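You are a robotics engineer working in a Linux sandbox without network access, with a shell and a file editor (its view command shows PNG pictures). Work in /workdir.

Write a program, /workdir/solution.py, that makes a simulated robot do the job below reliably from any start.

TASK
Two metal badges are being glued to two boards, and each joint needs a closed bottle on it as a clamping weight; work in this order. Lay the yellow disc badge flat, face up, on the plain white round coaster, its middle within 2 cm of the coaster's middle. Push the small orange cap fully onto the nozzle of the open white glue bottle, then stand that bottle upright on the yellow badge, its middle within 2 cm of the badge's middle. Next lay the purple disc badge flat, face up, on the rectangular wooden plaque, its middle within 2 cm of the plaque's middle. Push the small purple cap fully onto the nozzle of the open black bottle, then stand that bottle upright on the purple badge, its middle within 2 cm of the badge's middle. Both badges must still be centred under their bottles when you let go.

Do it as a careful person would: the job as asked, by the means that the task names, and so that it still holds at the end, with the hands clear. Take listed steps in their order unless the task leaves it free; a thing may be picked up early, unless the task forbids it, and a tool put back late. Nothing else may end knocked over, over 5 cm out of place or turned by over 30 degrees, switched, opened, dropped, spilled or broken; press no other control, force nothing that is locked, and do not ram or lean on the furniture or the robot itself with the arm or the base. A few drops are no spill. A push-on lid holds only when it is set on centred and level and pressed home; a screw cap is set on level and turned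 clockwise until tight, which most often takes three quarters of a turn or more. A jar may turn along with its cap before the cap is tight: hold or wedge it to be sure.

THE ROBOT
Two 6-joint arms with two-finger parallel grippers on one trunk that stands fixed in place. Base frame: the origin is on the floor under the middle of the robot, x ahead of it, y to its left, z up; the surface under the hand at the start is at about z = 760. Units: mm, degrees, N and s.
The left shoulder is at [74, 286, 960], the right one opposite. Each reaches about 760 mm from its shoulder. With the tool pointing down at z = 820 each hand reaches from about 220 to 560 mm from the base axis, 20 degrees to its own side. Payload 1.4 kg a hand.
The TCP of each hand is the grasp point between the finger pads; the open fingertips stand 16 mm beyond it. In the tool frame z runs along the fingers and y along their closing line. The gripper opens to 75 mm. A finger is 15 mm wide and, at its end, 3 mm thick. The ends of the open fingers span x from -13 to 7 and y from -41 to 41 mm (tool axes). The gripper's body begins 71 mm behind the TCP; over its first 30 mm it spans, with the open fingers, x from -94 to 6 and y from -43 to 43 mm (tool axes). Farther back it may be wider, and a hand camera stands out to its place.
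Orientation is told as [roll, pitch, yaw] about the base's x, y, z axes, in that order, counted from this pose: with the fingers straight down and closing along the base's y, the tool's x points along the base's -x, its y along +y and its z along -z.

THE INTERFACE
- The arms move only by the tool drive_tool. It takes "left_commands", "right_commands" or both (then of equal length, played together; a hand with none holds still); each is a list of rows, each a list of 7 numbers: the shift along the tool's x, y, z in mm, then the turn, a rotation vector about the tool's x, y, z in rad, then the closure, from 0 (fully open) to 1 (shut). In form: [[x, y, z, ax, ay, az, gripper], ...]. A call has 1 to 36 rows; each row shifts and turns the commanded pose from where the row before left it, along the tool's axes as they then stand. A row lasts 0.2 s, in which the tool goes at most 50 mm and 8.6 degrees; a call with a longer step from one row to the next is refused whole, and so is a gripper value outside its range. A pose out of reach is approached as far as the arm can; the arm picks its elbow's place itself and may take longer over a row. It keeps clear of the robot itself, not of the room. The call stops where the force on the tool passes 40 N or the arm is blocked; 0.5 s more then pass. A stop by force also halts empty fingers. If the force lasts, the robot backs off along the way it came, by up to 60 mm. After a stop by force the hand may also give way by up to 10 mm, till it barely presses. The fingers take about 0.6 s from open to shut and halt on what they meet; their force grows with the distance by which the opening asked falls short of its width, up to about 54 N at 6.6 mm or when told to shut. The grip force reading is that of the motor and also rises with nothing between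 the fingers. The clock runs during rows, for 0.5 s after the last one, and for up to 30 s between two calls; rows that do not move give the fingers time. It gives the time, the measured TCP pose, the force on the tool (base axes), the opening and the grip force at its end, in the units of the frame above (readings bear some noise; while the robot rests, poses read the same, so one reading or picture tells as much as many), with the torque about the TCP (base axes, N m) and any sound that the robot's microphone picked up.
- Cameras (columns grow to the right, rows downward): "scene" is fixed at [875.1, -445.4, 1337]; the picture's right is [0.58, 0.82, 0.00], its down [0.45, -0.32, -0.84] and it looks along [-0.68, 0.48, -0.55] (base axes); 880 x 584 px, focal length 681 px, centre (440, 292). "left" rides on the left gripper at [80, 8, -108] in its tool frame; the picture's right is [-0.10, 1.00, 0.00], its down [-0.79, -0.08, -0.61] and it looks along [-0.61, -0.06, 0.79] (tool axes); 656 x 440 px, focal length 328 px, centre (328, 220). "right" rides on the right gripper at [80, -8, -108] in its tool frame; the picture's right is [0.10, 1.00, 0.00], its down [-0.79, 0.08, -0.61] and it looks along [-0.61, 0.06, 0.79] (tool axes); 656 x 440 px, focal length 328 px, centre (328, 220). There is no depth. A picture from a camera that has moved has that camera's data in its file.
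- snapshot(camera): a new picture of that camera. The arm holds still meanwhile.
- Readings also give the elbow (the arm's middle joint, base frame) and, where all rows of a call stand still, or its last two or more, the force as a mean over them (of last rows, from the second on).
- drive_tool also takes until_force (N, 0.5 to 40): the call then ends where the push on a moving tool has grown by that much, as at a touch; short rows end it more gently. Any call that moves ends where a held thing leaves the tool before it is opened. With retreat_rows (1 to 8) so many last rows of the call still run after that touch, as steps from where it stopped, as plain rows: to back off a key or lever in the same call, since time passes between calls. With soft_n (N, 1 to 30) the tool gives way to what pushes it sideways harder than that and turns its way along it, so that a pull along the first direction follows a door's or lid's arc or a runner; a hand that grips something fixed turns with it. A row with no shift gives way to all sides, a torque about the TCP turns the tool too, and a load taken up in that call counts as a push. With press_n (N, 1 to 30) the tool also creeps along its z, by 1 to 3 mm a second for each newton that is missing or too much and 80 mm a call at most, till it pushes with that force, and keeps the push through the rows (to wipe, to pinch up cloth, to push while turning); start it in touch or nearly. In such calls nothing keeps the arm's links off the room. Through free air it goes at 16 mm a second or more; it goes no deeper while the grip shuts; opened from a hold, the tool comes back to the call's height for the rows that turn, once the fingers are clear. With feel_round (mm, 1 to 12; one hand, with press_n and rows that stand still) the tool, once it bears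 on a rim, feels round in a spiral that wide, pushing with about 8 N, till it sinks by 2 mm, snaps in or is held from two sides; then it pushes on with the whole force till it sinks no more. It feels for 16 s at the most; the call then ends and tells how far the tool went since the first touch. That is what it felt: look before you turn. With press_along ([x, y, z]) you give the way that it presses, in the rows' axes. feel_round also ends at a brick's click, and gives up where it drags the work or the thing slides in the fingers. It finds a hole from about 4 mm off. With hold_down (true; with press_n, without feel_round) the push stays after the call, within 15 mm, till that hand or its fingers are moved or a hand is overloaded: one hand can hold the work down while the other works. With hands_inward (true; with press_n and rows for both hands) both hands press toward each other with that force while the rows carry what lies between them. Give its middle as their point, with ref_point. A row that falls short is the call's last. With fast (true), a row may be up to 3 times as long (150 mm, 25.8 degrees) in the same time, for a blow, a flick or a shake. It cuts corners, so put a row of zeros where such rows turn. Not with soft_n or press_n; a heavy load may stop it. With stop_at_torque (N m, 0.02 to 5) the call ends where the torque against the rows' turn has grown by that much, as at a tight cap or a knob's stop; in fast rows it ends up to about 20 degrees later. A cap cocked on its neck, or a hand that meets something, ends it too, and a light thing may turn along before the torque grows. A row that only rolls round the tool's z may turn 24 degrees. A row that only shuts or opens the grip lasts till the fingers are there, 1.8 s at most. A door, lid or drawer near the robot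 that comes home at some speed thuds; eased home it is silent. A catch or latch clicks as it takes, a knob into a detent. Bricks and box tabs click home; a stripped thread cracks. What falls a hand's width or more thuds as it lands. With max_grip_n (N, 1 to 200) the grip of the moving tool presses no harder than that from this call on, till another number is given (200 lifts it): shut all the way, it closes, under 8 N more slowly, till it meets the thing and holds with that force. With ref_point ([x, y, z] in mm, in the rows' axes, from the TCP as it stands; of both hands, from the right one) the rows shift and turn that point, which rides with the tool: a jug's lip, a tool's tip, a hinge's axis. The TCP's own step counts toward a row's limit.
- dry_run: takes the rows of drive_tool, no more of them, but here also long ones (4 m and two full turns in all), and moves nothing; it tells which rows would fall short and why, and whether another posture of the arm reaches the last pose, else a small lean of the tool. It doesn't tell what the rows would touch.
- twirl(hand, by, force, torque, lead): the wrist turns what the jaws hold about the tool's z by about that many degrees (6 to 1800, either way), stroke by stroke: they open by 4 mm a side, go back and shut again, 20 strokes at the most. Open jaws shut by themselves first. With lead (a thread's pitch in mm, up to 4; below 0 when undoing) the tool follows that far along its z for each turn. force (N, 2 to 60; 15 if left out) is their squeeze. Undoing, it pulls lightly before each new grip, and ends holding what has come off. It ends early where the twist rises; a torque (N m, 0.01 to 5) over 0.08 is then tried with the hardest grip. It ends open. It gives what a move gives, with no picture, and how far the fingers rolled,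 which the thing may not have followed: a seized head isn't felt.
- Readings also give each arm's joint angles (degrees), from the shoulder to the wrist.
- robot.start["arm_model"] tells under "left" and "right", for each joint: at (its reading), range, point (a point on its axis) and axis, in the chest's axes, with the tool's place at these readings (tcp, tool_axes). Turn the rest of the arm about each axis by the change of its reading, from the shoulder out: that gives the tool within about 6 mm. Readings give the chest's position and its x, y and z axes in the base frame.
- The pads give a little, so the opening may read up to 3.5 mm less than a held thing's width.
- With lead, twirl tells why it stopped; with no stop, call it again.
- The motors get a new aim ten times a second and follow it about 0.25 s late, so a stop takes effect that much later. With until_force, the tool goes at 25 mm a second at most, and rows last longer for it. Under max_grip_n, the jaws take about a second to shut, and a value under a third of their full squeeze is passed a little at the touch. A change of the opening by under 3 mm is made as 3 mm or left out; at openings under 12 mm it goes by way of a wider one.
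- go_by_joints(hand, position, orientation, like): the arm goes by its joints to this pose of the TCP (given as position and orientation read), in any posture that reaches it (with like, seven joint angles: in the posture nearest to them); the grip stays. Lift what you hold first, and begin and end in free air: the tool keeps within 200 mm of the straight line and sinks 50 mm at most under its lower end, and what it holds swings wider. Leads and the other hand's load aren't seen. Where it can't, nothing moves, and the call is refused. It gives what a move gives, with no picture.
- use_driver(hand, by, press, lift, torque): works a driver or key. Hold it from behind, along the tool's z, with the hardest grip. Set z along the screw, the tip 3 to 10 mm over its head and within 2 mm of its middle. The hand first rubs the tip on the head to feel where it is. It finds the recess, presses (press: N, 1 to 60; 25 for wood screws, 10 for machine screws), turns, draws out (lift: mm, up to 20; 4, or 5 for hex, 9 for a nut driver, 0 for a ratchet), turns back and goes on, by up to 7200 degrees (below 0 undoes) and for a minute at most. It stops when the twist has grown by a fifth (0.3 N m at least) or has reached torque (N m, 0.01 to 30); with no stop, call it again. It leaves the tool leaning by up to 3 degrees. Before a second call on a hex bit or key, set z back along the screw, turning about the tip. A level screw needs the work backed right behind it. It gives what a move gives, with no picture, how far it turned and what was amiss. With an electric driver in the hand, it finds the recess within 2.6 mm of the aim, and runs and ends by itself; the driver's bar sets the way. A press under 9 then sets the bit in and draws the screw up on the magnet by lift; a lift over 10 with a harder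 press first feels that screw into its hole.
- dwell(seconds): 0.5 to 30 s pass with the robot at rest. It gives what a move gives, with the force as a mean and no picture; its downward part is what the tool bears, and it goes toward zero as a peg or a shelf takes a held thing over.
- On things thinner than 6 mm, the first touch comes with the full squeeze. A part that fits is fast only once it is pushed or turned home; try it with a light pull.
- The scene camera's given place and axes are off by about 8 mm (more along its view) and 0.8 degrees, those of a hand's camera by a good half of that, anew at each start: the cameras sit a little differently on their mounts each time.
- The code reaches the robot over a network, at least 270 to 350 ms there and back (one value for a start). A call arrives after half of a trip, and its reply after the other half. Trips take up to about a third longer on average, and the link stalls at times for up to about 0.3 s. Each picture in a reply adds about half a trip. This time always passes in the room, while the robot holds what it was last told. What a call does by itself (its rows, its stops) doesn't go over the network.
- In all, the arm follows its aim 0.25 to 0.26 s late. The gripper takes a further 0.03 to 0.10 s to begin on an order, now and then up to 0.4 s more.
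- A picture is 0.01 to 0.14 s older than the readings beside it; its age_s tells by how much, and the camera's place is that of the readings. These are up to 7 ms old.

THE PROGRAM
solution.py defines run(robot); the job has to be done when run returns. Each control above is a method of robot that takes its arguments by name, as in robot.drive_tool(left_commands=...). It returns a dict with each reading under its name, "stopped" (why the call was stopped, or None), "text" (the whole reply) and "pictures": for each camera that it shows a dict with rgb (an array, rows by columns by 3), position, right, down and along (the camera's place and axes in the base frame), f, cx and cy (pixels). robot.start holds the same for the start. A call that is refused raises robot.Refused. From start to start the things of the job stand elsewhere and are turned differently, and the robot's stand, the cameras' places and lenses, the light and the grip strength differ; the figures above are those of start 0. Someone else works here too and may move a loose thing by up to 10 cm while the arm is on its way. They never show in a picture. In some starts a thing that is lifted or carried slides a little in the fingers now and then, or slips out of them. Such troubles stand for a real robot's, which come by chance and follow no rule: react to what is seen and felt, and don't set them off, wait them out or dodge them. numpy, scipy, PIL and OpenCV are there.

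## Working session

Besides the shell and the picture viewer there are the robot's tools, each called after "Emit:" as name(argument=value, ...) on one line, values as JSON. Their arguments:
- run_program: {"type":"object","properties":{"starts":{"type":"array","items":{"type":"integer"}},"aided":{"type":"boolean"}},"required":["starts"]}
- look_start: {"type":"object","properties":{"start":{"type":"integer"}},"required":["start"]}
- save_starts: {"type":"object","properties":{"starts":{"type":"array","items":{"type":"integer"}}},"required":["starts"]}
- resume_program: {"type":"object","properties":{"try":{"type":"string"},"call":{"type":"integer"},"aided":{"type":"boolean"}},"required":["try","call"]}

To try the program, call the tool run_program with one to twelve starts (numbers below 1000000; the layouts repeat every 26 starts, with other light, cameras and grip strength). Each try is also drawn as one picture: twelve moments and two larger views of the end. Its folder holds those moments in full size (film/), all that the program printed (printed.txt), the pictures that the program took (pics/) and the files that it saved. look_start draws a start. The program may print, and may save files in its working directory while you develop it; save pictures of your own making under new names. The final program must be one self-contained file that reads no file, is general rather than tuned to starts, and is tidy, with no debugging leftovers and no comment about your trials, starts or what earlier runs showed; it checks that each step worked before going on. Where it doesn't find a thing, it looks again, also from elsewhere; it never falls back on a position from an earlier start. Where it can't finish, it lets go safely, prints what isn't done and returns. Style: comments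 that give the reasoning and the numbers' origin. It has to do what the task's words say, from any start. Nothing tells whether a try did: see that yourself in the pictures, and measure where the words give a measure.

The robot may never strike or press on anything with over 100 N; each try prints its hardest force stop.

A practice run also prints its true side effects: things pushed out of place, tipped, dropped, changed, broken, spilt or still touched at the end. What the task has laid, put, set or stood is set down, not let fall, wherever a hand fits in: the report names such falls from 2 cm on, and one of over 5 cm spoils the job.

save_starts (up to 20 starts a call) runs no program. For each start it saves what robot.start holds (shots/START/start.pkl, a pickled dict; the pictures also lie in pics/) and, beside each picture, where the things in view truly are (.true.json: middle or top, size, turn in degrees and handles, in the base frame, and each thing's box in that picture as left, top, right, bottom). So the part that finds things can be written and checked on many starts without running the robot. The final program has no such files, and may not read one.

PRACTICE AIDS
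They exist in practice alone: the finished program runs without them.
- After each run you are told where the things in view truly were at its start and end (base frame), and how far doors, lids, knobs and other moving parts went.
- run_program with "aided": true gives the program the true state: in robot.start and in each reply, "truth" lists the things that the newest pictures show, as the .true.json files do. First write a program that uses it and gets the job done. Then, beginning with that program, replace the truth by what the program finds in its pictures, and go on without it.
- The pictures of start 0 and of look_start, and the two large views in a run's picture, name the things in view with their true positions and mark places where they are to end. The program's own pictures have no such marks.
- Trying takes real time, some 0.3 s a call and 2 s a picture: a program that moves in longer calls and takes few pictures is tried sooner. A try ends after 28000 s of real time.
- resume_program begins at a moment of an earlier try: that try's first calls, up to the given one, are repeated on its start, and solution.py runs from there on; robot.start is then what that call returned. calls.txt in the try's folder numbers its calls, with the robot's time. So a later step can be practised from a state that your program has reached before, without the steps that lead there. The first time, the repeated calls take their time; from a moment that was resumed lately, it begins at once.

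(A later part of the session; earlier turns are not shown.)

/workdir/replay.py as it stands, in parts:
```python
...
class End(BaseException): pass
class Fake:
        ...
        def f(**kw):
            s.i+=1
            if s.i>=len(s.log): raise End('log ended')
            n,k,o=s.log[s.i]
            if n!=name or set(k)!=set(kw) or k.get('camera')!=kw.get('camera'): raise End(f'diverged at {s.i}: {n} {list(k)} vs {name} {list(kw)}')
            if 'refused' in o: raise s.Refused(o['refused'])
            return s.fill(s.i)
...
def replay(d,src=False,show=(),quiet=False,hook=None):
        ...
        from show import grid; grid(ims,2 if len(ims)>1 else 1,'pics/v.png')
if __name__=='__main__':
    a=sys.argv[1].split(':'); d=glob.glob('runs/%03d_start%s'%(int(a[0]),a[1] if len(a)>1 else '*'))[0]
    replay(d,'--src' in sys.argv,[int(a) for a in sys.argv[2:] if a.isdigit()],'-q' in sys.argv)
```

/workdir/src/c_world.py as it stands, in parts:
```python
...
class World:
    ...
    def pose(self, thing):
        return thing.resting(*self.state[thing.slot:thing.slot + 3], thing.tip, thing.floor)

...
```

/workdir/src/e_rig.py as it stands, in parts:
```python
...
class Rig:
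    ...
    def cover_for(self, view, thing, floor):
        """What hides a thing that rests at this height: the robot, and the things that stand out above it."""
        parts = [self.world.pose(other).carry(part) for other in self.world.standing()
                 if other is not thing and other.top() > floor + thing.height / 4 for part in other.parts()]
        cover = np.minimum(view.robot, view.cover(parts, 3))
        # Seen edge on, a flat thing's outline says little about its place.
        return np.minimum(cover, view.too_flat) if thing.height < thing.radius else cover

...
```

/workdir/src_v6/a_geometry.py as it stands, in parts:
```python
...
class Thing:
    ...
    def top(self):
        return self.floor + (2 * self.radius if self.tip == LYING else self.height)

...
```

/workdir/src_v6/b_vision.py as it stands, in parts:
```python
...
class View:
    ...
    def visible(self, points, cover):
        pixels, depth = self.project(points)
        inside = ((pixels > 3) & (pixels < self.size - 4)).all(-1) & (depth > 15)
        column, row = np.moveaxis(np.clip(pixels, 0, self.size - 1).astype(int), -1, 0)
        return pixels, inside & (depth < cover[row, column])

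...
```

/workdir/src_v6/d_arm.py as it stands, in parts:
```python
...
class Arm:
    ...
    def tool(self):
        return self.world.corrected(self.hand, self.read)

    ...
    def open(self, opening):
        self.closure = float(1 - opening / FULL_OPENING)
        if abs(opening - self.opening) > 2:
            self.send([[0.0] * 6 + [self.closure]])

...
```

```bash
cd /workdir && python3 replay.py 37:0 2>&1 | cut -c1-250 | sed -n '12,60p'
```

```text
  8 l t13 n2 take/relax tcp [358.7  72.9 778. ] went [0.3 0.3 0.5] F [-0.4 -0.8  0. ] w 69.9
  9 l t17 n3 take/shut tcp [358.5  72.6 777.9] went [-0.2 -0.3 -0.1] F [-0.1 -0.3  0.1] w 37.0
 10 l t19 n5 take/move tcp [358.3  72.5 798.7] miss [-0.1 -0.1 -1.1] [0.1 0.2 0. ] F [ 3.  -2.5 -2.8] w 37.0
 11 LOOK left take err [-0.7  2.6 -1.5  1.2 -0.7 -1.4] ocp[-1.   0.8] pcp[-1.8  1.6] pbe[-0.8  2.9](0.85) cr[-2.6  2.5]  HELD err [-1.6  1.4 -1. ] tilt true 0 est 0.6 NOFIT
 12 LOOK scene  err [ 1.  -3.7 -3.8  0.1  0.   0.6] wbe[-3.4  3.3] bbe[-0.2  2.7] ocp[-1.   1.4] pcp[-1.8  1.9] pbe[-0.8  2.1] cr[-2.3  2.6] pe[-1.6  2.5] 
 13 l t24 n11 <genexpr>/set_down/travel/move tcp [446.4  33.  807.5] miss [-0.3 -0.2  0.6] [ 0.2  0.3 -0.1] F [-0.2 -0.1  1.1] w 37.0
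 14 LOOK left <genexpr>/set_down/see/glance err [-0.9  1.2 -0.4  1.9 -1.  -1.4] bbe[-0.9  2.9] ocp[-1.1  2.4] pcp[-1.7  1.7] cr[-1.9  1.2] pe[-1.9  2.8]  HELD err [-1.6  1.2 -0.1] tilt true 1 est 1.2 NOFIT
 15 l t31 n4 <genexpr>/set_down/move tcp [446.1  32.8 785.4] miss [-0.7  0.7 -3.7] [0.2 0.6 0. ] F [-2.1  1.1  1.2] w 0.4
Setback: the yellow badge has slipped out of the fingers.
 16 l t33 n1 recover/open tcp [446.1  32.8 785.4] went [0. 0. 0.] F [-3.7  2.   1.1] w 75.0
 17 l t35 n5 recover/move tcp [445.4  32.7 822.2] miss [-0.7 -0.1 -3.2] [ 0.2  0.3 -0.1] F [ 0.6 -0.2 -2. ] w 75.0
 18 LOOK left recover err [ 0.4  1.5 -1.4  1.7 -0.9 -2.1] bbe[-3.7  2.7] ocp[-1.6  3.3] pcp[-1.1  2.8] ybe[-0.4 -1.4] cr[-1.5  1.6] pe[-2.7  2. ] 
 19 LOOK scene recover err [-3.7 -9.4 -3.9  0.1  0.  -0.1] wbe[-0.1  3. ] bbe[-3.4  2.6] ocp[-1.7  3.2] pcp[-1.2  3. ] ybe[-1.7  2.5] pbe[-2.8  3.2] cr[-1.6  2.4] pe[-2.9  2.3] 
Bringing the yellow badge to the coaster.
 20 l t38 n1 take/open tcp [447.4  32.6 824.7] went [ 2.  -0.6  3.5] F [ 1.6 -1.2 -1.4] w 69.0
 21 l t40 n5 take/travel/move tcp [403.9 -20.2 824.7] miss [ 0.7 -0.3 -1. ] [ 0.1 -0.1  0.1] F [ 2.5 -2.1  0.1] w 69.0
 22 LOOK left take/see/glance err [ 0.3  3.6 -1.1  1.7 -1.  -1.8] ocp[-2.5  3.1] pcp[-2.1  2.8] ybe[-2.4  2.6] pbe[-3.1  3.5](0.82) cr[-2.3  2.3] pe[-3.2  2.5] 
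 23 l t43 n5 take/move tcp [410.9 -25.8 784.4] miss [ 1.2  0.8 -0.3] [ 0.1 -0.   0.2] F [-3.5  2.6  0.5] w 69.0
 24 LOOK left take/glance err [ 0.5  3.9 -0.7  1.7 -1.1 -1.7] ocp[-2.4  3.3] pcp[-2.1  2.9] ybe[-2.4  2.6] pbe[-2.9  3.7] cr[-2.3  2.3] 
 25 l t45 n2 take/lower/move tcp [411.1 -27.3 781.4] miss [ 1.4 -0.7  2.7] [-0.1  0.   0.1] F [-4.6  4.5  1.6] w 69.0
 26 l t46 n2 take/relax tcp [411.6 -26.9 781.9] went [0.5 0.4 0.5] F [0.  0.1 1.2] w 69.0
 27 l t50 n3 take/shut tcp [412.  -26.5 781.9] went [0.4 0.4 0. ] F [-0.4  0.5 -0.2] w 37.0
 28 l t52 n5 take/move tcp [410.4 -26.2 803.2] miss [-1.6  0.3 -0.7] [ 0.2  0.2 -0.1] F [ 6.5 -4.9 -1.1] w 37.0
 29 LOOK left take err [-0.6  2.2 -1.8  1.8 -1.  -1.9] ocp[-2.3  3.3] pcp[-2.   2.7] pbe[-2.8  4.2] cr[-1.5  1.7] pe[-3.3  2.9]  HELD err [-0.9  1.8 -1.1] tilt true 0 est 0.4 NOFIT
 30 LOOK scene  err [-3.4 -8.1 -4.4  0.1  0.1 -0. ] wbe[-1.3  3. ] bbe[-3.3  2.9] ocp[-2.3  3.2] pcp[-2.   2.9] pbe[-3.   3.4] cr[-1.6  2.2] pe[-3.3  2.6] 
 31 l t55 n4 <genexpr>/set_down/travel/move tcp [417.4 -13.6 806.6] miss [-0.3 -0.6 -0.5] [ 0.1  0.1 -0.1] F [-0.4 -0.2 -1. ] w 37.0
 32 LOOK left <genexpr>/set_down/see/glance err [-1.2  1.8 -1.2  1.8 -1.  -2. ] ocp[-2.5  3.3] pcp[-2.2  2.8] pbe[-3.1  4.1] cr[-1.7  1.8] pe[-3.6  2.8]  HELD err [-1.3  1.5 -1. ] tilt true 0 est 0.2 NOFIT
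 33 l t58 n7 <genexpr>/set_down/move tcp [417.5 -13.5 788.7] miss [-0.1 -0.2 -0.4] [-0.1  0.3  0.3] F [-6.9  5.7  1.5] w 37.0
 34 LOOK left <genexpr>/set_down err [-1.2  1.8 -0.6  1.8 -1.1 -2.1] ocp[-2.7  3.6] pcp[-2.3  3. ] pbe[-3.3  4.4] cr[-1.8  1.7]  HELD err [-1.5  1.5 -0.3] tilt true 0 est 0.3 NOFIT
 35 l t60 n2 <genexpr>/set_down/lower/move tcp [418.8 -13.4 781.8] miss [1.3 0.3 1.8] [ 0.1 -0.1 -0.1] F [-0.4 -1.1 -0.3] w 37.0
 36 l t62 n2 <genexpr>/set_down/lower/move tcp [418.4 -15.2 781.5] miss [ 0.9 -1.5  3.6] [-0.2 -0.3 -0.2] F [ 2.1 -0.9  3.4] w 37.0
 37 l t63 n3 <genexpr>/set_down/relax tcp [419.1 -14.7 781.7] went [0.7 0.5 0.2] F [-1.7  1.9 -0.3] w 37.0
 38 l t65 n1 <genexpr>/set_down/open tcp [419.2 -14.4 781.9] went [0.1 0.3 0.2] F [-3.1  2.7  0. ] w 45.0
 39 l t66 n5 <genexpr>/set_down/move tcp [411.6  -7.2 825.5] miss [-0.1  0.7 -1.4] [0.4 0.3 0. ] F [-3.9  3.3 -1.9] w 45.0
 40 LOOK left <genexpr>/set_down err [-0.6  2.8 -1.4  1.9 -1.  -1.9] ocp[-2.8  3.3] pcp[-2.4  2.6] ybe[-1.7  2.3] pbe[-3.3  4.5] cr[-1.9  1.6] pe[-3.8  2.5] 
Bringing the orange cap to the white bottle.
 41 l t70 n6 take/travel/move tcp [341.5 -96.  833.5] miss [ 1.   1.2 -0.1] [ 0. -0. -0.] F [-2.7  5.8  0.4] w 45.0
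 42 LOOK left take/see/glance err [ 1.1  3.6 -2.   1.8 -1.4 -1.7] ocp[-3.   3.1] pcp[-2.4  2.6] ybe[-1.8  2.8] cr[-2.   2.1] pe[-4.1  3.2] 
 43 l t73 n5 take/move tcp [ 345.4 -105.3  783.6] miss [-0.6  0.3  0. ] [0.2 0.1 0.1] F [-5.   5.6  0.3] w 45.0
 44 LOOK left take/glance err [ 4.   3.7 -4.   1.5 -1.6 -1. ] ocp[-0.9  4.6] pcp[-1.8  2.6] ybe[-2.3  3.8] pe[-1.9  5.5] 
 45 l t76 n8 take/settle/move tcp [ 349.3 -105.7  784.4] miss [ 1.1 -1.6  0.8] [-0.3 -0.3 -0. ] F [ 3.8 -4.6  0.5] w 45.0
 46 l t78 n9 take/settle/move tcp [ 347.2 -103.7  782.5] miss [-0.9  0.4 -1. ] [-0.   0.  -0.1] F [-1.9  3.6  2.3] w 45.0
 47 l t80 n2 take/relax tcp [ 347.6 -103.2  782.6] went [0.4 0.5 0.1] F [-1.8  2.3 -0.7] w 45.0
 48 l t82 n3 take/shut tcp [ 347.9 -103.6  782.9] went [ 0.3 -0.4  0.2] F [-0.1 -0.1 -0.1] w 15.2
 49 l t84 n4 take/move tcp [ 347.5 -102.4  803.1] miss [-0.4  1.2 -1.7] [0.  0.2 0. ] F [-2.1  2.7 -2.5] w 15.2
 50 LOOK left take err [ 1.1  2.5 -4.1  1.7 -1.6 -1.1] pcp[-2.1  2.3] ybe[-1.9  3.4] pbe[-0.4  5.7] cr[-1.9  2.8] pe[-1.7  4.7]  HELD err [-0.3  1.9 -1.9] tilt true 0 est 0.3 NOFIT
 51 LOOK scene  err [-0.3 -3.4 -4.9  0.1  0.1  0.4] wbe[-2.3  4.1] bbe[-0.8  4.4] pcp[-1.5  3.2] ybe[-1.3  3.7] pbe[-1.1  4.4] cr[-1.5  3.3] pe[-1.7  4.2] 
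 52 l t91 n22 push_on/travel/move tcp [442.6 156.6 948.7] miss [ 0.3  0.4 -1.3] [0.1 0.2 0.3] F [-5.1  2.  -2.1] w 15.2
 53 LOOK left push_on/see/glance err [-1.6  2.8 -0.3  1.7 -0.4 -1.6] wbe[-2.3  3.5] pcp[-1.5  3.7] ybe[-1.3  4.2] cr[-1.5  3.5] pe[-1.7  4.3]  HELD err [-1.8  3.5 -1. ] tilt true 0 est 0.2 NOFIT
```

View /workdir/runs/037_start0/film.png

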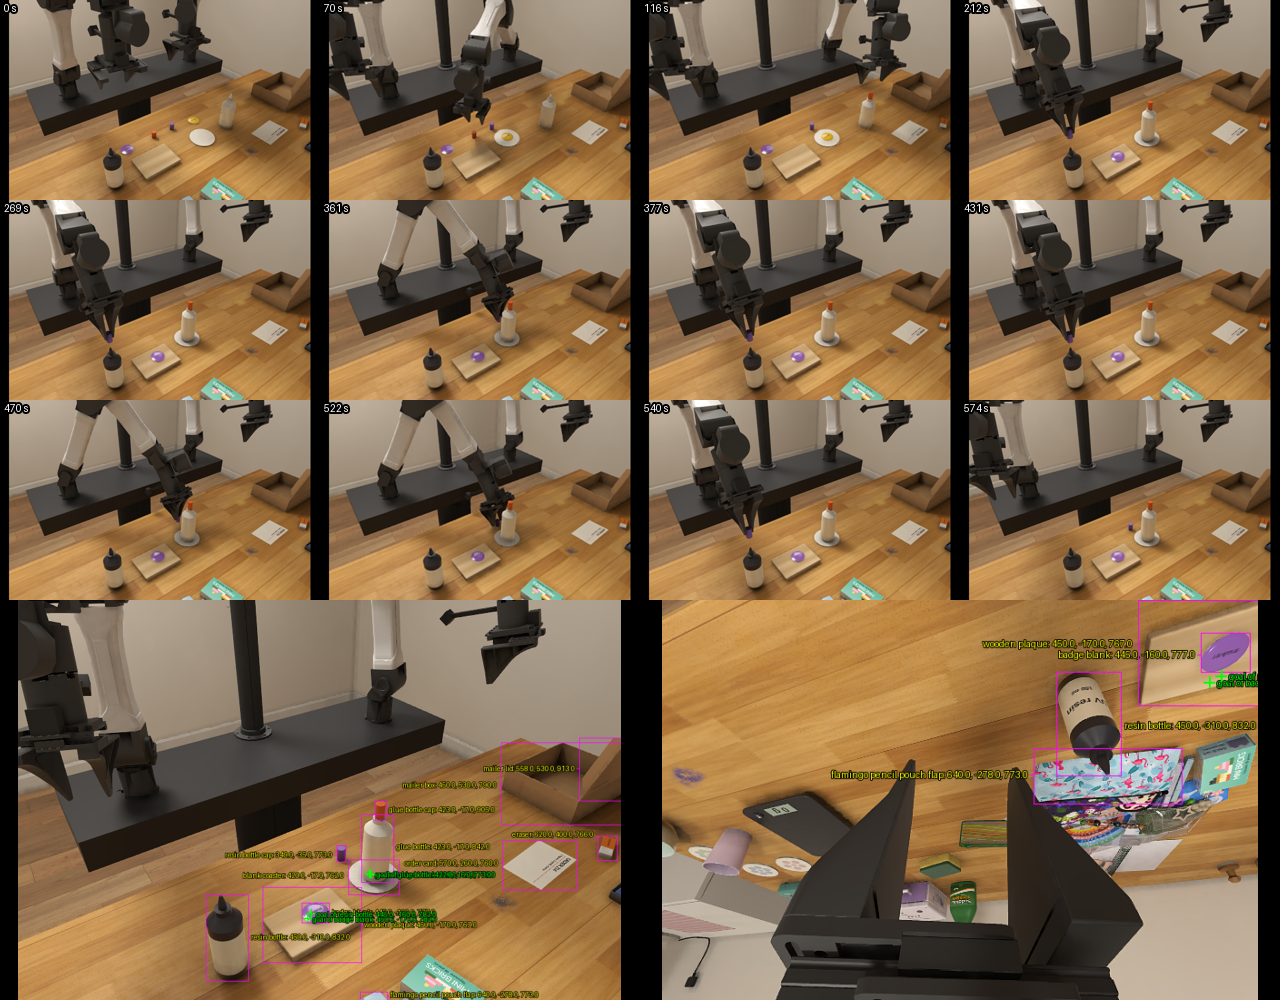

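```bash
cd /workdir && python3 replay.py 37:0 2>&1 | cut -c1-250 | grep -n "does not show" | head -3; python3 replay.py 37:0 2>&1 | cut -c1-250 | awk '/Bringing the purple cap/{c++} c>=1' | head -42
```

```text
135:Setback: the black bottle does not show where it should be.
164:Setback: the black bottle does not show where it should be.
172:Setback: the black bottle does not show where it should be.
Bringing the purple cap to the black bottle.
110 r t187 n1 take/open tcp [ 448.5 -166.7  838.9] went [2.1 1.3 3.2] F [ 2.2  0.7 -1.7] w 45.0
111 r t190 n12 take/travel/move tcp [330.5 -31.9 833.8] miss [-1.3  0.7  0.4] [-0.   0.3  0.2] F [ 0.  -0.5  0.9] w 45.0
112 LOOK right take/see/glance err [-2.2  0.3 -0.6  0.9  1.3 -2.3] pcp[-1.2  3.2] pbe[-1.5  3.8] cr[-1.4  3.9] pe[-2.3  3.5] 
113 r t193 n4 take/move tcp [339.6 -33.4 783.6] miss [-1.6 -3.9  0.1] [-0.5  0.6  0. ] F [-1.9 -1.8  1.5] w 45.0
114 LOOK right take/glance err [-2.3  0.4 -0.9  1.1  1.2 -2.3] pcp[-1.   3.4] 
115 r t196 n6 take/settle/move tcp [343.2 -28.5 783.9] miss [1.8 0.7 0.5] [-0.1  0.  -0. ] F [-3.  -4.1  1.2] w 45.0
116 r t197 n1 take/relax tcp [344.  -29.  784.6] went [ 0.8 -0.5  0.7] F [-0.9  1.4  0.2] w 45.0
117 r t199 n3 take/shut tcp [343.6 -28.7 784.6] went [-0.4  0.3  0. ] F [ 0.  -0.1 -0.1] w 15.0
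118 r t201 n5 take/move tcp [343.6 -29.6 806.8] miss [-0.  -0.9  0.2] [-0.1  0.  -0.1] F [-1.4 -0.8 -2.6] w 15.0
119 LOOK right take err [-3.  -1.6 -0.9  0.3  1.1 -1.7] pbe[-2.2  4.1](0.75) cr[-1.1  3.4]  HELD err [-2.6  1.4  0.3] tilt true 0 est 1.9 NOFIT
120 LOOK scene  err [-1.5 -4.5 -4.4  0.1  0.   0.3] wbe[-2.2  3.4] bbe[-1.8  3.9] pbe[-1.7  3.7] cr[-1.7  3.7] pe[-2.4  3.5] 
121 r t208 n22 push_on/travel/move tcp [ 442.8 -306.   946.4] miss [-0.2  0.  -2.6] [0.1 0.2 0.2] F [-5.6  1.3 -2.6] w 15.0
122 LOOK right push_on/see/glance err [-2.1  1.6 -1.   1.5  0.6 -2.1]   HELD err [-0.7  0.  -0.9] tilt true 2 est 0.2 NOFIT
123 LOOK right push_on/see/glance err [-2.1  1.6 -1.   1.5  0.6 -2.1]   HELD err [-0.6  0.  -0.9] tilt true 2 est 0.2 NOFIT
Setback: the black bottle does not show where it should be.
124 r t211 n5 recover/move tcp [ 442.4 -305.8  960.6] miss [-0.6 -0.  -0.3] [-0.   0.  -0.1] F [ 1.3  1.8 -3. ] w 15.0
125 LOOK right recover err [-2.1  1.7 -1.   1.5  0.6 -2.1]   HELD err [-1.5  0.1 -0.6] tilt true 2 est 0.1 NOFIT UNKNOWN ['black bottle']
126 LOOK scene recover err [-1.6 -4.8 -4.4  0.1  0.   0.3] wbe[-2.1  3.3] bbe[-1.7  3.7] pbe[-1.6  3.5] cr[-1.8  3.8] pe[-2.6  3.4] 
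127 r t218 n24 put_aside/<genexpr>/set_down/travel/move tcp [334.7  -0.1 807.9] miss [-0.5  0.7 -0.1] [ 0.2 -0.2 -0.2] F [-1.3 -0.8  2.7] w 15.0
128 LOOK right put_aside/<genexpr>/set_down err [-2.5 -0.1 -1.4  1.   0.6 -2.3] cr[-1.7  3.9]  HELD err [-2.5  2.8  0.7] tilt true 2 est 1.2 NOFIT
129 r t221 n2 put_aside/<genexpr>/set_down/lower/move tcp [336.2  -1.5 799.3] miss [ 0.4 -0.8 -1.4] [-0.3  0.2  0. ] F [-3.  -2.2  0.2] w 15.0
130 r t222 n2 put_aside/<genexpr>/set_down/lower/move tcp [335.4   0.3 794.8] miss [-0.5  1.   0.1] [-0.3  0.2  0.2] F [-1.6 -2.2  1.4] w 15.0
131 r t223 n2 put_aside/<genexpr>/set_down/lower/move tcp [336.6  -0.5 789.6] miss [ 0.8  0.2 -0.1] [ 0.2 -0.1 -0.1] F [-0.3 -0.3  1.7] w 15.0
132 r t225 n2 put_aside/<genexpr>/set_down/lower/move tcp [335.6   0.7 784.8] miss [-0.2  1.4  0.1] [-0.   0.1  0.3] F [-1.3 -3.3  2.1] w 15.0
133 r t226 n2 put_aside/<genexpr>/set_down/lower/move tcp [337.5   0.7 783.7] miss [1.7 1.3 3. ] [ 0.2 -0.1 -0. ] F [-2.1 -3.3  3.4] w 15.0
134 r t227 n2 put_aside/<genexpr>/set_down/relax tcp [337.9   1.1 784.5] went [0.4 0.4 0.8] F [1.  2.6 0.1] w 15.0
135 r t228 n1 put_aside/<genexpr>/set_down/open tcp [337.8   1.1 784.3] went [-0.1 -0.  -0.1] F [-0.3  0.1 -0. ] w 45.0
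136 r t230 n5 put_aside/<genexpr>/set_down/move tcp [327.8  -0.6 833.5] miss [-0.3  0.2 -0.9] [ 0.3 -0.2  0.1] F [ 0.2  0.1 -2.6] w 45.0
137 LOOK right put_aside/<genexpr>/set_down err [-2.1 -1.5 -2.1  0.9  0.6 -2.5] wbe[-2.  3.] pcp[-2.1  3.7] pbe[-1.7  3.5] cr[-2.   3.9] 
Bringing the purple cap to the black bottle.
138 r t233 n3 take/travel/move tcp [324.5  -2.6 833.5] miss [-0.7 -0.9  0.1] [-0.1 -0.2  0.1] F [-0.7 -4.   0.9] w 45.0
139 LOOK right take/see/glance err [-1.2 -1.8 -1.2  0.8  0.8 -2.5] wbe[-2.1  2.9] pcp[-1.9  3.6] pbe[-1.9  3.5] cr[-2.1  3.8] pe[-2.8  3.4] 
140 r t235 n4 take/move tcp [334.7  -1.5 781.4] miss [-0.5 -1.5 -2. ] [-0.5  0.5 -0. ] F [-2.5 -2.6  1.4] w 45.0
141 LOOK right take/glance err [-1.8 -0.9 -1.6  0.9  0.8 -2.5] pcp[-1.3  3.2] 
142 r t238 n6 take/settle/move tcp [337.1   1.2 783.6] miss [1.3 1.4 0.2] [-0.  -0.1  0. ] F [-2.5 -3.4  0.4] w 45.0
143 r t239 n1 take/relax tcp [337.8   0.6 783.6] went [ 0.7 -0.6 -0. ] F [-0.4 -0.2  0.8] w 45.0
144 r t242 n3 take/shut tcp [337.6   0.8 783.6] went [-0.2  0.2  0. ] F [-1.1 -1.1  0.4] w 15.2
145 r t244 n5 take/move tcp [337.6   0.5 804.9] miss [ 0.  -0.3 -0.8] [ 0.1 -0.2 -0. ] F [ 1.3  0.  -2.5] w 15.2
146 LOOK right take err [-2.6 -0.5 -2.1  0.8  0.7 -2.4] cr[-1.9  3.8]  HELD err [-2.9  2.4 -0.1] tilt true 0 est 0.3 NOFIT
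147 LOOK scene  err [-1.7 -5.  -4.5  0.1  0.   0.3] wbe[-2.1  3.1] bbe[-1.9  3.6] pbe[-1.7  3.4] cr[-1.8  3.7] pe[-2.6  3.4] 
148 r t251 n24 push_on/travel/move tcp [ 442.8 -309.8  946.8] miss [-0.6 -1.7 -1.5] [ 0.1 -0.1 -0.2] F [-5.3  2.9 -3.5] w 15.2
```

```bash
cd /workdir && python3 replay.py 37:0 -q 122 149 2>&1 | tail -1
```

```text
Not done: the black bottle is not on the purple badge.
```

View /workdir/pics/v.png

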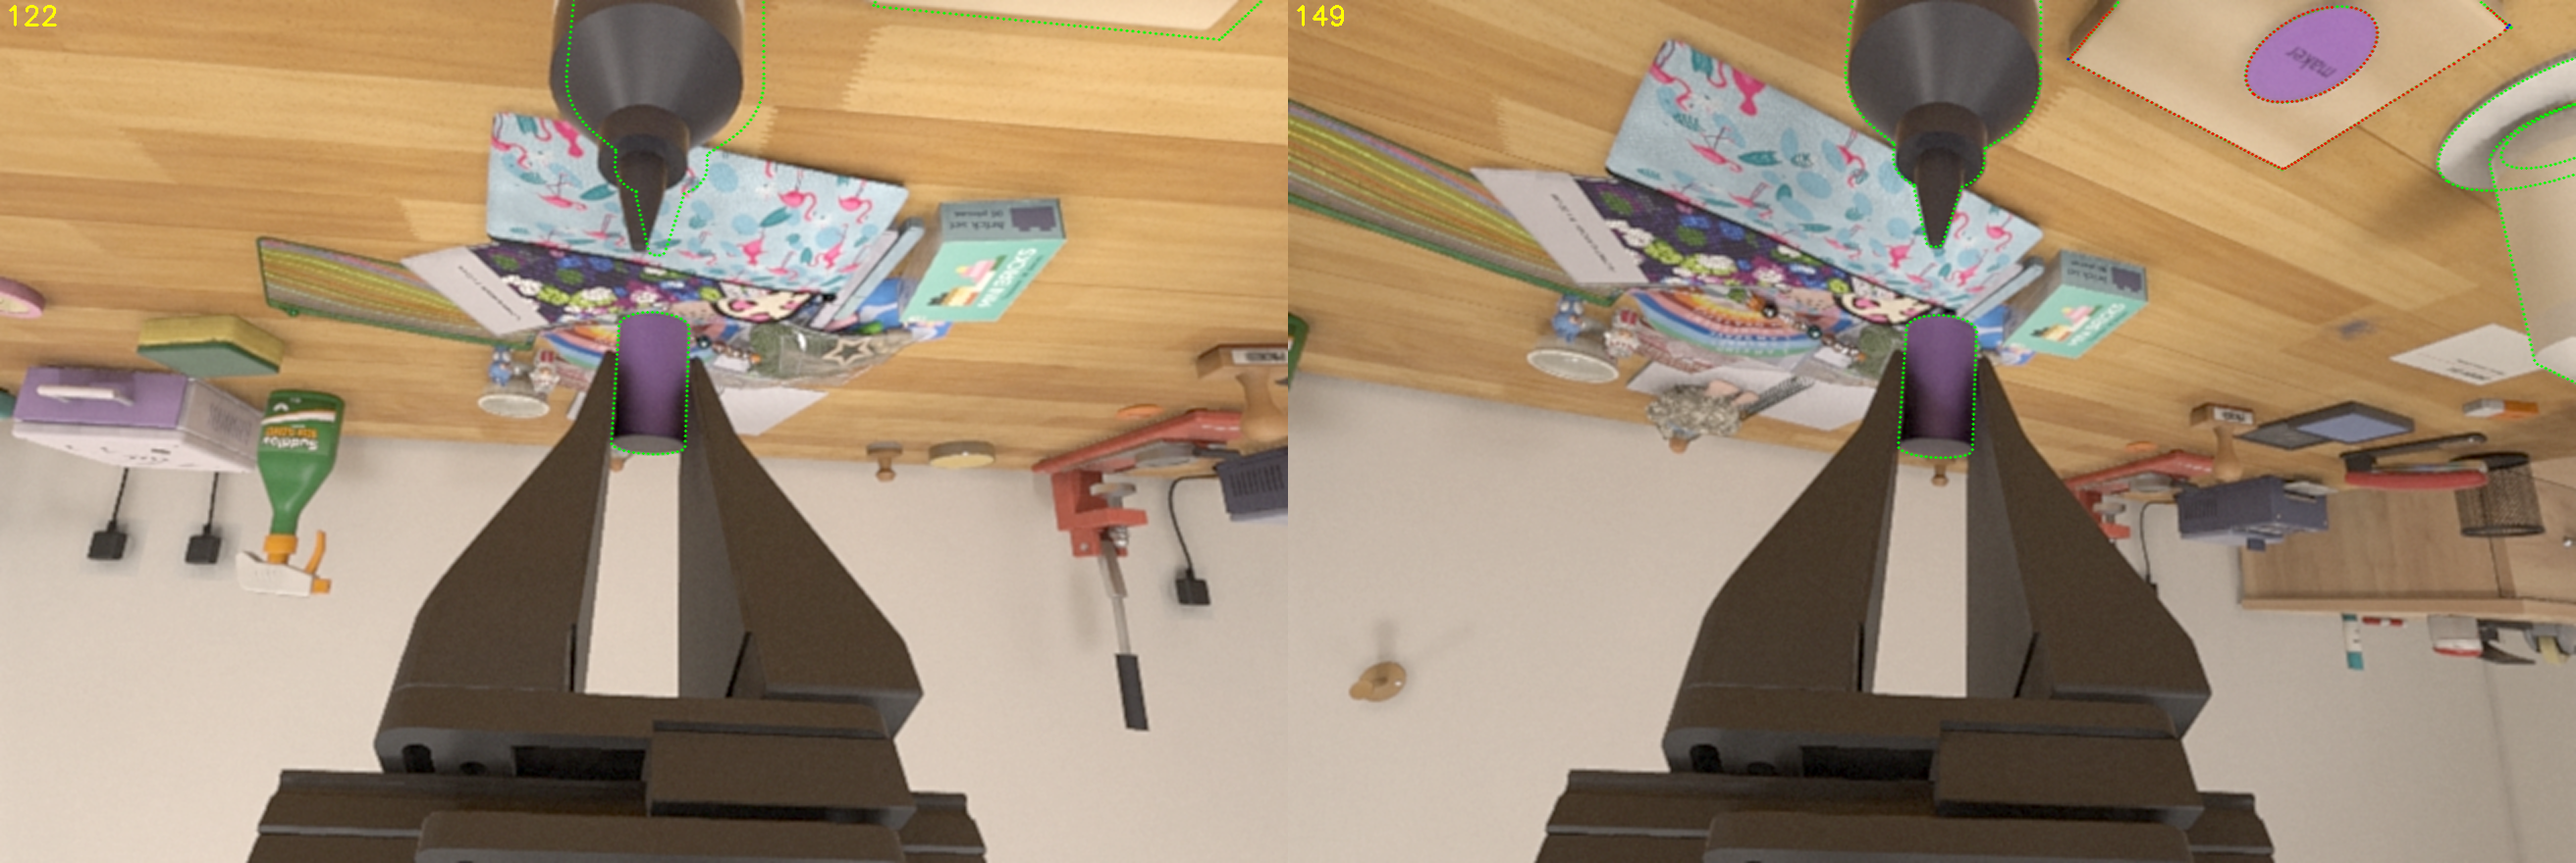

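```bash
cd /workdir && cat > t_top.py <<'E'
"""For each close look at a bottle: share of outline in sight, support, and each probe group's visible share."""
import sys,io,contextlib
from replay import *
import traceback
def one(d,src):
    rows=[]
    def hook(ns,rig,F,camera,seen,rec):
        st=[f.name for f in traceback.extract_stack()]
        if 'glance' not in st: return
        fr=sys._getframe()
        while fr.f_code.co_name!='glance': fr=fr.f_back
        t=fr.f_locals['thing']
        v=rig.views[camera]; w=rig.world
        try: cover=rig.cover_for(v,t,t.floor)
        except TypeError: cover=rig.cover_for(v,t)
        g=ns['probes'](t,w.pose(t),v.pose.p)
        m=rec.get(t)
        where=[n for n in st if n in('push_on','take','set_down')][0]
        rows.append(f"{d[5:]} {F.i} {where} {t.kind} {t.name[0]} "+('seen %.2f sup %.2f col %.2f'%(m.seen,m.support,m.colour) if m else 'MISSED')+' vis '+' '.join('%.2f'%v.visible(p,cover)[1].mean() for _,p,_ in g))
    with contextlib.redirect_stdout(io.StringIO()): replay(d,src,(),True,hook)
    return rows
if __name__=='__main__':
    from multiprocessing import Pool
    ds=[d for a in sys.argv[1:] if a[0]!='-' for d in sorted(glob.glob('runs/%03d_start%s'%(int(a.split(':')[0]),a.split(':')[1] if ':' in a else '*')))]
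    with Pool(os.cpu_count()) as P:
        for r in P.starmap(one,[(d,'--src' in sys.argv) for d in ds]): print('\n'.join(r),flush=True)
E
nproc; time python3 t_top.py 31 32 33 37 > /tmp/top.txt; grep "push_on" /tmp/top.txt | grep "start0 " | head -8; grep -c . /tmp/top.txt
```

```text
2
037_start0 53 push_on bottle w seen 1.00 sup 1.00 col 0.92 vis 1.00 1.00 1.00 1.00
037_start0 55 push_on bottle w seen 0.94 sup 1.00 col 0.91 vis 1.00 1.00 1.00 1.00
037_start0 68 push_on bottle w seen 1.00 sup 0.99 col 0.80 vis 1.00 1.00 1.00 1.00
037_start0 122 push_on bottle b MISSED vis 0.00 0.00 1.00 0.33
037_start0 123 push_on bottle b MISSED vis 0.00 0.00 1.00 0.33
037_start0 149 push_on bottle b MISSED vis 0.00 0.00 1.00 0.33
037_start0 150 push_on bottle b MISSED vis 0.00 0.00 1.00 0.33
037_start0 155 push_on bottle b MISSED vis 0.00 0.00 1.00 0.33
1186
real	8m56.713s
user	16m42.027s
sys	0m22.060s
```

```bash
cd /workdir && python3 - <<'E'
import re,collections,numpy as np
G=collections.defaultdict(list); prev=None
for l in open('/tmp/top.txt'):
    f=l.split()
    if not f or f[0]=='037_start0': continue
    key=(f[2],f[3],f[4] if f[3]=='bottle' else '')
    if 'MISSED' in l: print(l.strip()); continue
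    G[key].append((float(f[6]),float(f[8]),float(f[10]),min(map(float,f[12:-1])),l.strip()))
for k,v in G.items():
    a=np.array([x[:4] for x in v]); print(k,len(v),'min',a.min(0),'5%',np.percentile(a,5,0).round(2),'med',np.median(a,0))
v=sorted(G[('push_on','bottle','b')]+G[('push_on','bottle','w')],key=lambda x:x[3])
for x in v[:14]: print(x[4])
E
grep "037_start0" /tmp/top.txt | head -3; python3 - <<'E'
import sys; sys.path.insert(0,'/workdir')
import os; os.chdir('/workdir')
from replay import *
def hook(ns,rig,F,camera,seen,rec):
    if F.i in (53,122):
        a=rig.arms[camera]; print(F.i,a.mount.p,a.stated_mount.p,'lean',np.degrees(np.arcsin(np.hypot(*a.tool.axes[:2,2]))),rig.views[camera].focal)
    if F.i>122: raise End('x')
replay('runs/037_start0',False,(),True,hook)
E
```

```text
032_start138 76 take badge p MISSED vis 1.00 1.00
033_start30011 15 take badge y MISSED vis 1.00 0.75
037_start7 70 take bottle w MISSED vis 1.00 1.00 1.00 1.00
037_start7 71 take bottle w MISSED vis 1.00 1.00 1.00 1.00
037_start7 76 take bottle w MISSED vis 1.00 1.00 1.00 1.00
037_start7 77 take bottle w MISSED vis 1.00 1.00 1.00 1.00
037_start7 79 take bottle w MISSED vis 1.00 1.00 1.00 0.83
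037_start7 201 take bottle b MISSED vis 1.00 1.00 1.00 1.00
037_start7 202 take bottle b MISSED vis 1.00 1.00 1.00 1.00
037_start7 208 take bottle b MISSED vis 1.00 1.00 1.00 1.00
037_start7 209 take bottle b MISSED vis 1.00 1.00 1.00 1.00
037_start7 211 take bottle b MISSED vis 1.00 1.00 1.00 0.75
037_start7 226 take bottle b MISSED vis 1.00 1.00 1.00 1.00
037_start7 233 take bottle b MISSED vis 1.00 1.00 1.00 1.00
037_start7 248 take bottle b MISSED vis 1.00 1.00 1.00 1.00
037_start7 255 take bottle b MISSED vis 1.00 1.00 1.00 1.00
037_start7 270 take bottle b MISSED vis 1.00 1.00 1.00 1.00
037_start7 277 take bottle b MISSED vis 1.00 1.00 1.00 1.00
('take', 'badge', '') 210 min [0.59 0.79 0.35 0.44] 5% [1.   1.   0.74 1.  ] med [1. 1. 1. 1.]
('set_down', 'coaster', '') 47 min [0.72 0.98 0.97 0.56] 5% [0.73 0.99 0.97 0.61] med [0.76 1.   1.   0.67]
('take', 'cap', '') 207 min [1.   0.88 0.84 1.  ] 5% [1.   0.93 0.99 1.  ] med [1. 1. 1. 1.]
('push_on', 'bottle', 'w') 145 min [0.88 0.94 0.66 0.75] 5% [0.9  0.98 0.71 1.  ] med [1.   1.   0.92 1.  ]
('take', 'bottle', 'w') 104 min [0.79 0.87 0.54 1.  ] 5% [0.8  0.93 0.62 1.  ] med [0.93 0.98 0.81 1.  ]
('set_down', 'badge', '') 94 min [0.78 0.95 0.94 0.89] 5% [0.81 0.97 0.99 0.89] med [0.855 1.    1.    1.   ]
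('set_down', 'plaque', '') 48 min [0.65 0.92 0.96 0.56] 5% [0.69 0.97 0.97 0.61] med [0.75 0.98 1.   0.67]
('push_on', 'bottle', 'b') 142 min [0.88 0.87 0.61 0.75] 5% [0.91 0.9  0.69 1.  ] med [1.    0.92  0.815 1.   ]
('take', 'bottle', 'b') 102 min [0.77 0.88 0.6  1.  ] 5% [0.8  0.91 0.64 1.  ] med [0.89  0.945 0.745 1.   ]
031_start129 108 push_on bottle b seen 0.93 sup 0.94 col 0.93 vis 0.75 1.00 1.00 0.83
031_start2076 110 push_on bottle b seen 0.94 sup 0.94 col 0.76 vis 0.75 1.00 1.00 0.83
032_start141 118 push_on bottle b seen 0.92 sup 0.91 col 0.78 vis 0.75 1.00 1.00 0.83
031_start2014 34 push_on bottle w seen 0.90 sup 0.99 col 0.76 vis 0.75 1.00 1.00 0.83
032_start135 106 push_on bottle b seen 0.96 sup 0.90 col 0.92 vis 0.83 1.00 1.00 0.92
032_start141 120 push_on bottle b seen 0.97 sup 0.89 col 0.82 vis 0.83 1.00 1.00 0.92
031_start133 109 push_on bottle b seen 0.98 sup 0.91 col 0.79 vis 0.92 1.00 1.00 0.92
031_start124 106 push_on bottle b seen 1.00 sup 0.92 col 0.86 vis 1.00 1.00 1.00 1.00
031_start124 108 push_on bottle b seen 0.93 sup 0.91 col 0.82 vis 1.00 1.00 1.00 1.00
031_start124 121 push_on bottle b seen 1.00 sup 0.91 col 0.85 vis 1.00 1.00 1.00 1.00
031_start128 105 push_on bottle b seen 1.00 sup 0.93 col 0.78 vis 1.00 1.00 1.00 1.00
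031_start128 107 push_on bottle b seen 0.93 sup 0.92 col 0.74 vis 1.00 1.00 1.00 1.00
031_start128 120 push_on bottle b seen 1.00 sup 0.91 col 0.77 vis 1.00 1.00 1.00 1.00
031_start129 110 push_on bottle b seen 0.90 sup 0.92 col 0.80 vis 1.00 1.00 1.00 1.00
037_start0 4 take badge y seen 1.00 sup 1.00 col 0.82 vis 1.00 1.00
037_start0 6 take badge y seen 1.00 sup 1.00 col 0.72 vis 1.00 1.00
037_start0 14 set_down coaster c seen 0.76 sup 1.00 col 1.00 vis 0.67 0.75
Bringing the yellow badge to the coaster.
Setback: the yellow badge has slipped out of the fingers.
Bringing the yellow badge to the coaster.
Bringing the orange cap to the white bottle.
53 [  84.7    3.8 -105.4] [  79.8    8.9 -107.8] lean 12.861317488465438 328.4
Bringing the white bottle to the yellow badge.
Bringing the purple badge to the plaque.
Setback: the purple badge has slipped out of the fingers.
Bringing the purple cap to the black bottle.
122 [  77.9   -9.6 -104.5] [  78.8   -7.7 -107.7] lean 36.512391833383134 328.4
x
```

```bash
cd /workdir && python3 replay.py 37:1 2>&1 | cut -c1-220 | sed -n '12,26p'; python3 replay.py 37:7 > /tmp/r7.txt 2>&1;  grep -n "slipped" /tmp/r7.txt; awk '/black bottle has slipped/{c++} c>=1' /tmp/r7.txt | cut -c1-200 | grep -v "park\|look_round" | head -60
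```

```text
  8 l t15 n2 take/relax tcp [463.3 167.3 777.5] went [ 0.2 -0.2  0.3] F [-1.7 -0.2  0. ] w 69.8
  9 l t19 n3 take/shut tcp [463.3 167.1 777.6] went [ 0.  -0.2  0.1] F [-1.3  0.1 -0.1] w 37.1
 10 l t21 n5 take/move tcp [462.5 167.6 797.8] miss [-0.8  0.5 -1.8] [ 0.1  0.3 -0. ] F [-1.2 -0.4 -3. ] w 37.1
 11 LOOK left take err [ 0.6 -3.5  0.5 -1.  -0.7  2.5] ocp[ 2.3 -2.8] pcp[ 2.  -2.3] pbe[1.8 0.1](0.62) cr[ 2.  -2.4]  HELD err [ 2.3 -2.7 -1.5] tilt true 2 est 0.6 NOFIT
 12 LOOK scene  err [ 1.1 -0.7 -1.7  0.2 -0.3 -0.2] wbe[ 2.5 -3. ] bbe[ 1.8 -0.1] 
 13 l t29 n6 <genexpr>/set_down/travel/move tcp [551.4 127.5 803.4] miss [-1.1 -0.1 -2.7] [0.2 0.2 0.3] F [-3.   1.3  0.3] w 0.0
Setback: the yellow badge has slipped out of the fingers.
 14 l t30 n1 recover/open tcp [550.5 127.8 802.8] went [-0.9  0.3 -0.5] F [-4.1  1.8 -0.3] w 74.9
 15 l t32 n4 recover/move tcp [550.6 128.5 841.1] miss [ 0.   0.7 -1.8] [0.  0.1 0. ] F [-1.8 -0.2 -2.6] w 74.9
 16 LOOK left recover err [ 1.7 -4.3 -0.4 -0.4 -0.9  2.8] ybe[ 6.1 -3.3] cr[ 2.5 -2.9](0.78) pe[ 2.3 -1.7] 
 17 LOOK scene recover err [ 2.8 -0.9 -2.5  0.1 -0.3 -0.2] wbe[ 3.7 -3. ] ybe[ 4.2 -2.3] cr[ 2.7 -1.7] 
Bringing the yellow badge to the coaster.
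Moving the white bottle aside.
 18 l t42 n12 make_room/move_aside/take/travel/move tcp [482.6 257.  872.7] miss [1.6 2.2 1. ] [ 0.2 -0.2  0.2] F [ 1.1 -0.5  2. ] w 74.9
 19 LOOK left make_room/move_aside/take/see/glance err [ 3.2 -2.3  3.1 -1.3 -0.9  2.6] wbe[ 4.5 -3. ] ybe[ 4.  -2.7] cr[ 3.3 -1.9] 
71:Setback: the white bottle has slipped out of the fingers.
199:Setback: the black bottle has slipped out of the fingers.
Setback: the black bottle has slipped out of the fingers.
184 r t294 n1 recover/open tcp [ 455.1 -169.6  900.6] went [-3.1 -0.3 -1.2] F [-0.5 -0.6  0.8] w 74.8
185 r t296 n5 recover/move tcp [ 456.5 -169.   942.3] miss [1.4 0.5 1.7] [-0.1 -0.1 -0. ] F [4.1 0.5 0.1] w 74.8
186 LOOK right recover err [-5.  -1.6 -1.3  1.8  1.9 -2.9] wbe[-2.8 -0.2] cr[-2.5  0. ]  UNKNOWN ['black bottle']
187 LOOK scene recover err [-13.5   3.1  -6.8  -0.1  -0.   -0.6] wbe[-2.8 -0. ] pe[-3.8  0.5](0.76)  UNKNOWN ['black bottle']
Setting the black bottle right.
Setback: the black bottle lies where no hand can take it.
192 LOOK scene recover err [-14.3   2.5  -7.1  -0.   -0.   -0.6] wbe[-3.3 -0.5] pbe[-4.2  0.2](0.64) cr[-3.  -0.4] pe[-4.5 -0.1]  UNKNOWN ['black bottle']
Setting the black bottle right.
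Setback: the black bottle lies where no hand can take it.
196 LOOK scene recover err [-14.5   2.2  -7.3  -0.   -0.   -0.6] wbe[-3.5 -0.7] pbe[-4.5  0.1](0.64) cr[-3.2 -0.6] pe[-4.8 -0.2]  UNKNOWN ['black bottle']
Setting the black bottle right.
200 r t311 n11 set_right/take/travel/move tcp [ 461.  -170.9  862.7] miss [-0.1  0.   0.4] [-0.1 -0.  -0.1] F [-4.  -1.6  0.1] w 74.8
201 LOOK right set_right/take/see/glance err [-5.7 -2.7 -1.   1.1  1.3 -3.8] wbe[-3.7 -1. ] pbe[-3.9  0.1] cr[-3.3 -0.4] pe[-5.  -0.3] 
202 LOOK right set_right/take/see/glance err [-5.7 -2.7 -1.1  1.1  1.3 -3.9] wbe[-3.7 -1.3] pbe[-3.9  0.1] cr[-3.2 -0.5] pe[-5.  -0.3] 
203 r t315 n6 set_right/take/move tcp [ 529.7 -139.8  852.1] miss [42.5 15.  49.7] [  3.7 -10.6  -0.1] F [-1.7 -1.  12.7] w 74.8
Setback: something holds the right hand up.
204 r t317 n8 recover/move tcp [ 530.6 -138.5  892.3] miss [0.9 1.2 0.3] [-0.1 -0.1 -0.1] F [-3.6 -1.5 -3.5] w 74.8
205 LOOK right recover err [-6.2 -2.7 -2.   1.4  1.6 -3.3] cr[-3.  -0.4] 
206 LOOK scene recover err [-14.6   2.1  -7.5  -0.   -0.   -0.6]  
Setting the black bottle right.
207 r t321 n5 set_right/take/travel/move tcp [ 461.2 -169.9  863.2] miss [-0.7  0.8  0.8] [ 0.1  0.2 -0.3] F [ 3.5  2.7 -0.3] w 74.8
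208 LOOK right set_right/take/see/glance err [-6.7 -0.4 -1.   1.   1.4 -3.5] wbe[-3.7 -1.4] pbe[-3.7  0. ] cr[-3.1 -0.5] pe[-5.  -0.3] 
209 LOOK right set_right/take/see/glance err [-6.7 -0.4 -1.1  1.   1.4 -3.5] wbe[-3.7 -1.5] pbe[-3.7  0.1] cr[-3.1 -0.5] pe[-5.  -0.3] 
210 r t325 n6 set_right/take/move tcp [ 495.1 -154.6  802.7] miss [7.9 0.  0.3] [ 0.1 -1.3 -0.3] F [-0.3 -0.3  1.6] w 74.8 heard: thud
211 LOOK right set_right/take/glance err [-5.6 -4.2 -0.8  0.9  1.4 -3.9] pbe[-3.9  0. ] cr[-3.  -0.6] pe[-4.6  0.1]  UNKNOWN ['black bottle']
Setback: the black bottle is not where it was.
212 r t328 n5 recover/move tcp [ 496.4 -158.7  841.7] miss [ 1.5 -0.5 -1. ] [-0.1  0.3 -0.1] F [ 1.1  0.9 -2. ] w 74.8
213 LOOK right recover err [-6.4 -2.9 -1.4  0.9  1.4 -3.8] pbe[-3.9 -0.6] cr[-2.8 -0.9] pe[-4.6 -0. ]  UNKNOWN ['black bottle']
214 LOOK scene recover err [-14.3   2.   -7.6  -0.   -0.   -0.6]   UNKNOWN ['black bottle']
Setting the black bottle right.
225 r t348 n13 set_right/take/travel/move tcp [ 441.2 -247.6  845.9] miss [-5.8 -0.2 -2.1] [ 0.  0. -0.] F [-3.2 -1.3  0. ] w 74.8
226 LOOK right set_right/take/see/glance err [-7.2 -1.   1.5  1.6  2.8 -3.1] pbe[-4.1 -1.1] pe[-4.4  1.1]  UNKNOWN ['black bottle']
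Setback: the black bottle is not where it was.
227 r t351 n5 recover/move tcp [ 440.2 -249.3  888. ] miss [-0.9 -0.7 -0.1] [-0.1 -0.2 -0.1] F [-0.7  0.2 -3.1] w 74.8
228 LOOK right recover err [-7.6  0.3  0.3  1.8  2.7 -2.9] wbe[-2.9 -1. ] pbe[-4.1 -0.4] cr[-2.7 -0.9] pe[-4.6  1.3](0.85)  UNKNOWN ['black bottle']
229 LOOK scene recover err [-13.9   2.   -7.5  -0.   -0.   -0.6] wbe[-2.9 -0.9] pbe[-3.9 -0.5] cr[-2.7 -0.7] pe[-4.6  0.4]  UNKNOWN ['black bottle']
Setting the black bottle right.
232 r t360 n13 set_right/take/travel/move tcp [ 442.6 -248.1  845.9] miss [-4.1 -0.9 -2.1] [ 0.   0.2 -0.1] F [-6.5  1.1  0.4] w 74.8
233 LOOK right set_right/take/see/glance err [-7.2 -0.7  1.4  1.5  2.8 -3.2] pbe[-4.1 -1.2](0.84) pe[-4.4  1.1]  UNKNOWN ['black bottle']
Setback: the black bottle is not where it was.
234 r t362 n5 recover/move tcp [ 442.5 -248.3  888.3] miss [ 0.1 -0.5 -0.4] [-0.3 -0.2 -0.1] F [-0.9 -0.2 -2.5] w 74.8
235 LOOK right recover err [-7.6 -0.6  0.2  1.8  2.7 -3. ] wbe[-2.8 -0.9] pbe[-4.  -0.5] cr[-2.7 -1.1] pe[-4.5  1.2]  UNKNOWN ['black bottle']
236 LOOK scene recover err [-13.8   2.1  -7.4  -0.   -0.   -0.6] wbe[-2.9 -0.8] pbe[-3.9 -0.5] cr[-2.7 -0.8] pe[-4.6  0.4]  UNKNOWN ['black bottle']
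Setting the black bottle right.
247 r t382 n13 set_right/take/travel/move tcp [ 441.  -248.3  846.4] miss [-6.1 -1.  -1.6] [-0.2  0.5 -0.3] F [-3.2 -0.2  0.4] w 74.8
248 LOOK right set_right/take/see/glance err [-7.  -1.   1.1  1.5  2.7 -3.1] pbe[-3.9 -1.1] pe[-4.3  1.1]  UNKNOWN ['black bottle']
Setback: the black bottle is not where it was.
249 r t386 n5 recover/move tcp [ 442.2 -250.1  887.9] miss [ 0.7 -1.  -0.2] [-0.1 -0.2 -0.2] F [ 0.3  0.9 -1.8] w 74.8
250 LOOK right recover err [-7.6  0.2  0.4  1.8  2.7 -3. ] wbe[-2.7 -1. ] pbe[-3.9 -0.4] cr[-2.6 -0.9] pe[-4.4  1.3](0.84)  UNKNOWN ['black bottle']
251 LOOK scene recover err [-13.4   2.1  -7.4  -0.   -0.   -0.6] wbe[-2.8 -0.8] pbe[-3.8 -0.5] cr[-2.6 -0.7] pe[-4.4  0.5]  UNKNOWN ['black bottle']
Setting the black bottle right.
254 r t395 n13 set_right/take/travel/move tcp [ 442.3 -248.8  846.4] miss [-4.5 -1.6 -1.7] [-0.1  0.3 -0.3] F [-6.  -0.9  1. ] w 74.8
255 LOOK right set_right/take/see/glance err [-7.2 -0.6  1.2  1.4  2.8 -3.2] pbe[-3.9 -1.2] pe[-4.3  1.1]  UNKNOWN ['black bottle']
Setback: the black bottle is not where it was.
256 r t398 n5 recover/move tcp [ 443.3 -250.7  888.2] miss [ 1.2 -1.1 -0.5] [-0.3 -0.3 -0.3] F [-0.3 -0.7 -3. ] w 74.8
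257 LOOK right recover err [-7.6  0.1  0.4  1.8  2.7 -3. ] wbe[-2.7 -0.8] pbe[-3.9 -0.6] cr[-2.6 -1.1] pe[-4.4  1.2]  UNKNOWN ['black bottle']
258 LOOK scene recover err [-13.3   2.1  -7.3  -0.    0.   -0.6] wbe[-2.8 -0.7] pbe[-3.8 -0.5] cr[-2.6 -0.7] pe[-4.4  0.5]  UNKNOWN ['black bottle']
Setting the black bottle right.
269 r t417 n13 set_right/take/travel/move tcp [ 443.4 -249.3  847.2] miss [-3.8 -2.  -0.9] [0.  0.1 0.1] F [-1.5 -1.8  1.3] w 74.8
```

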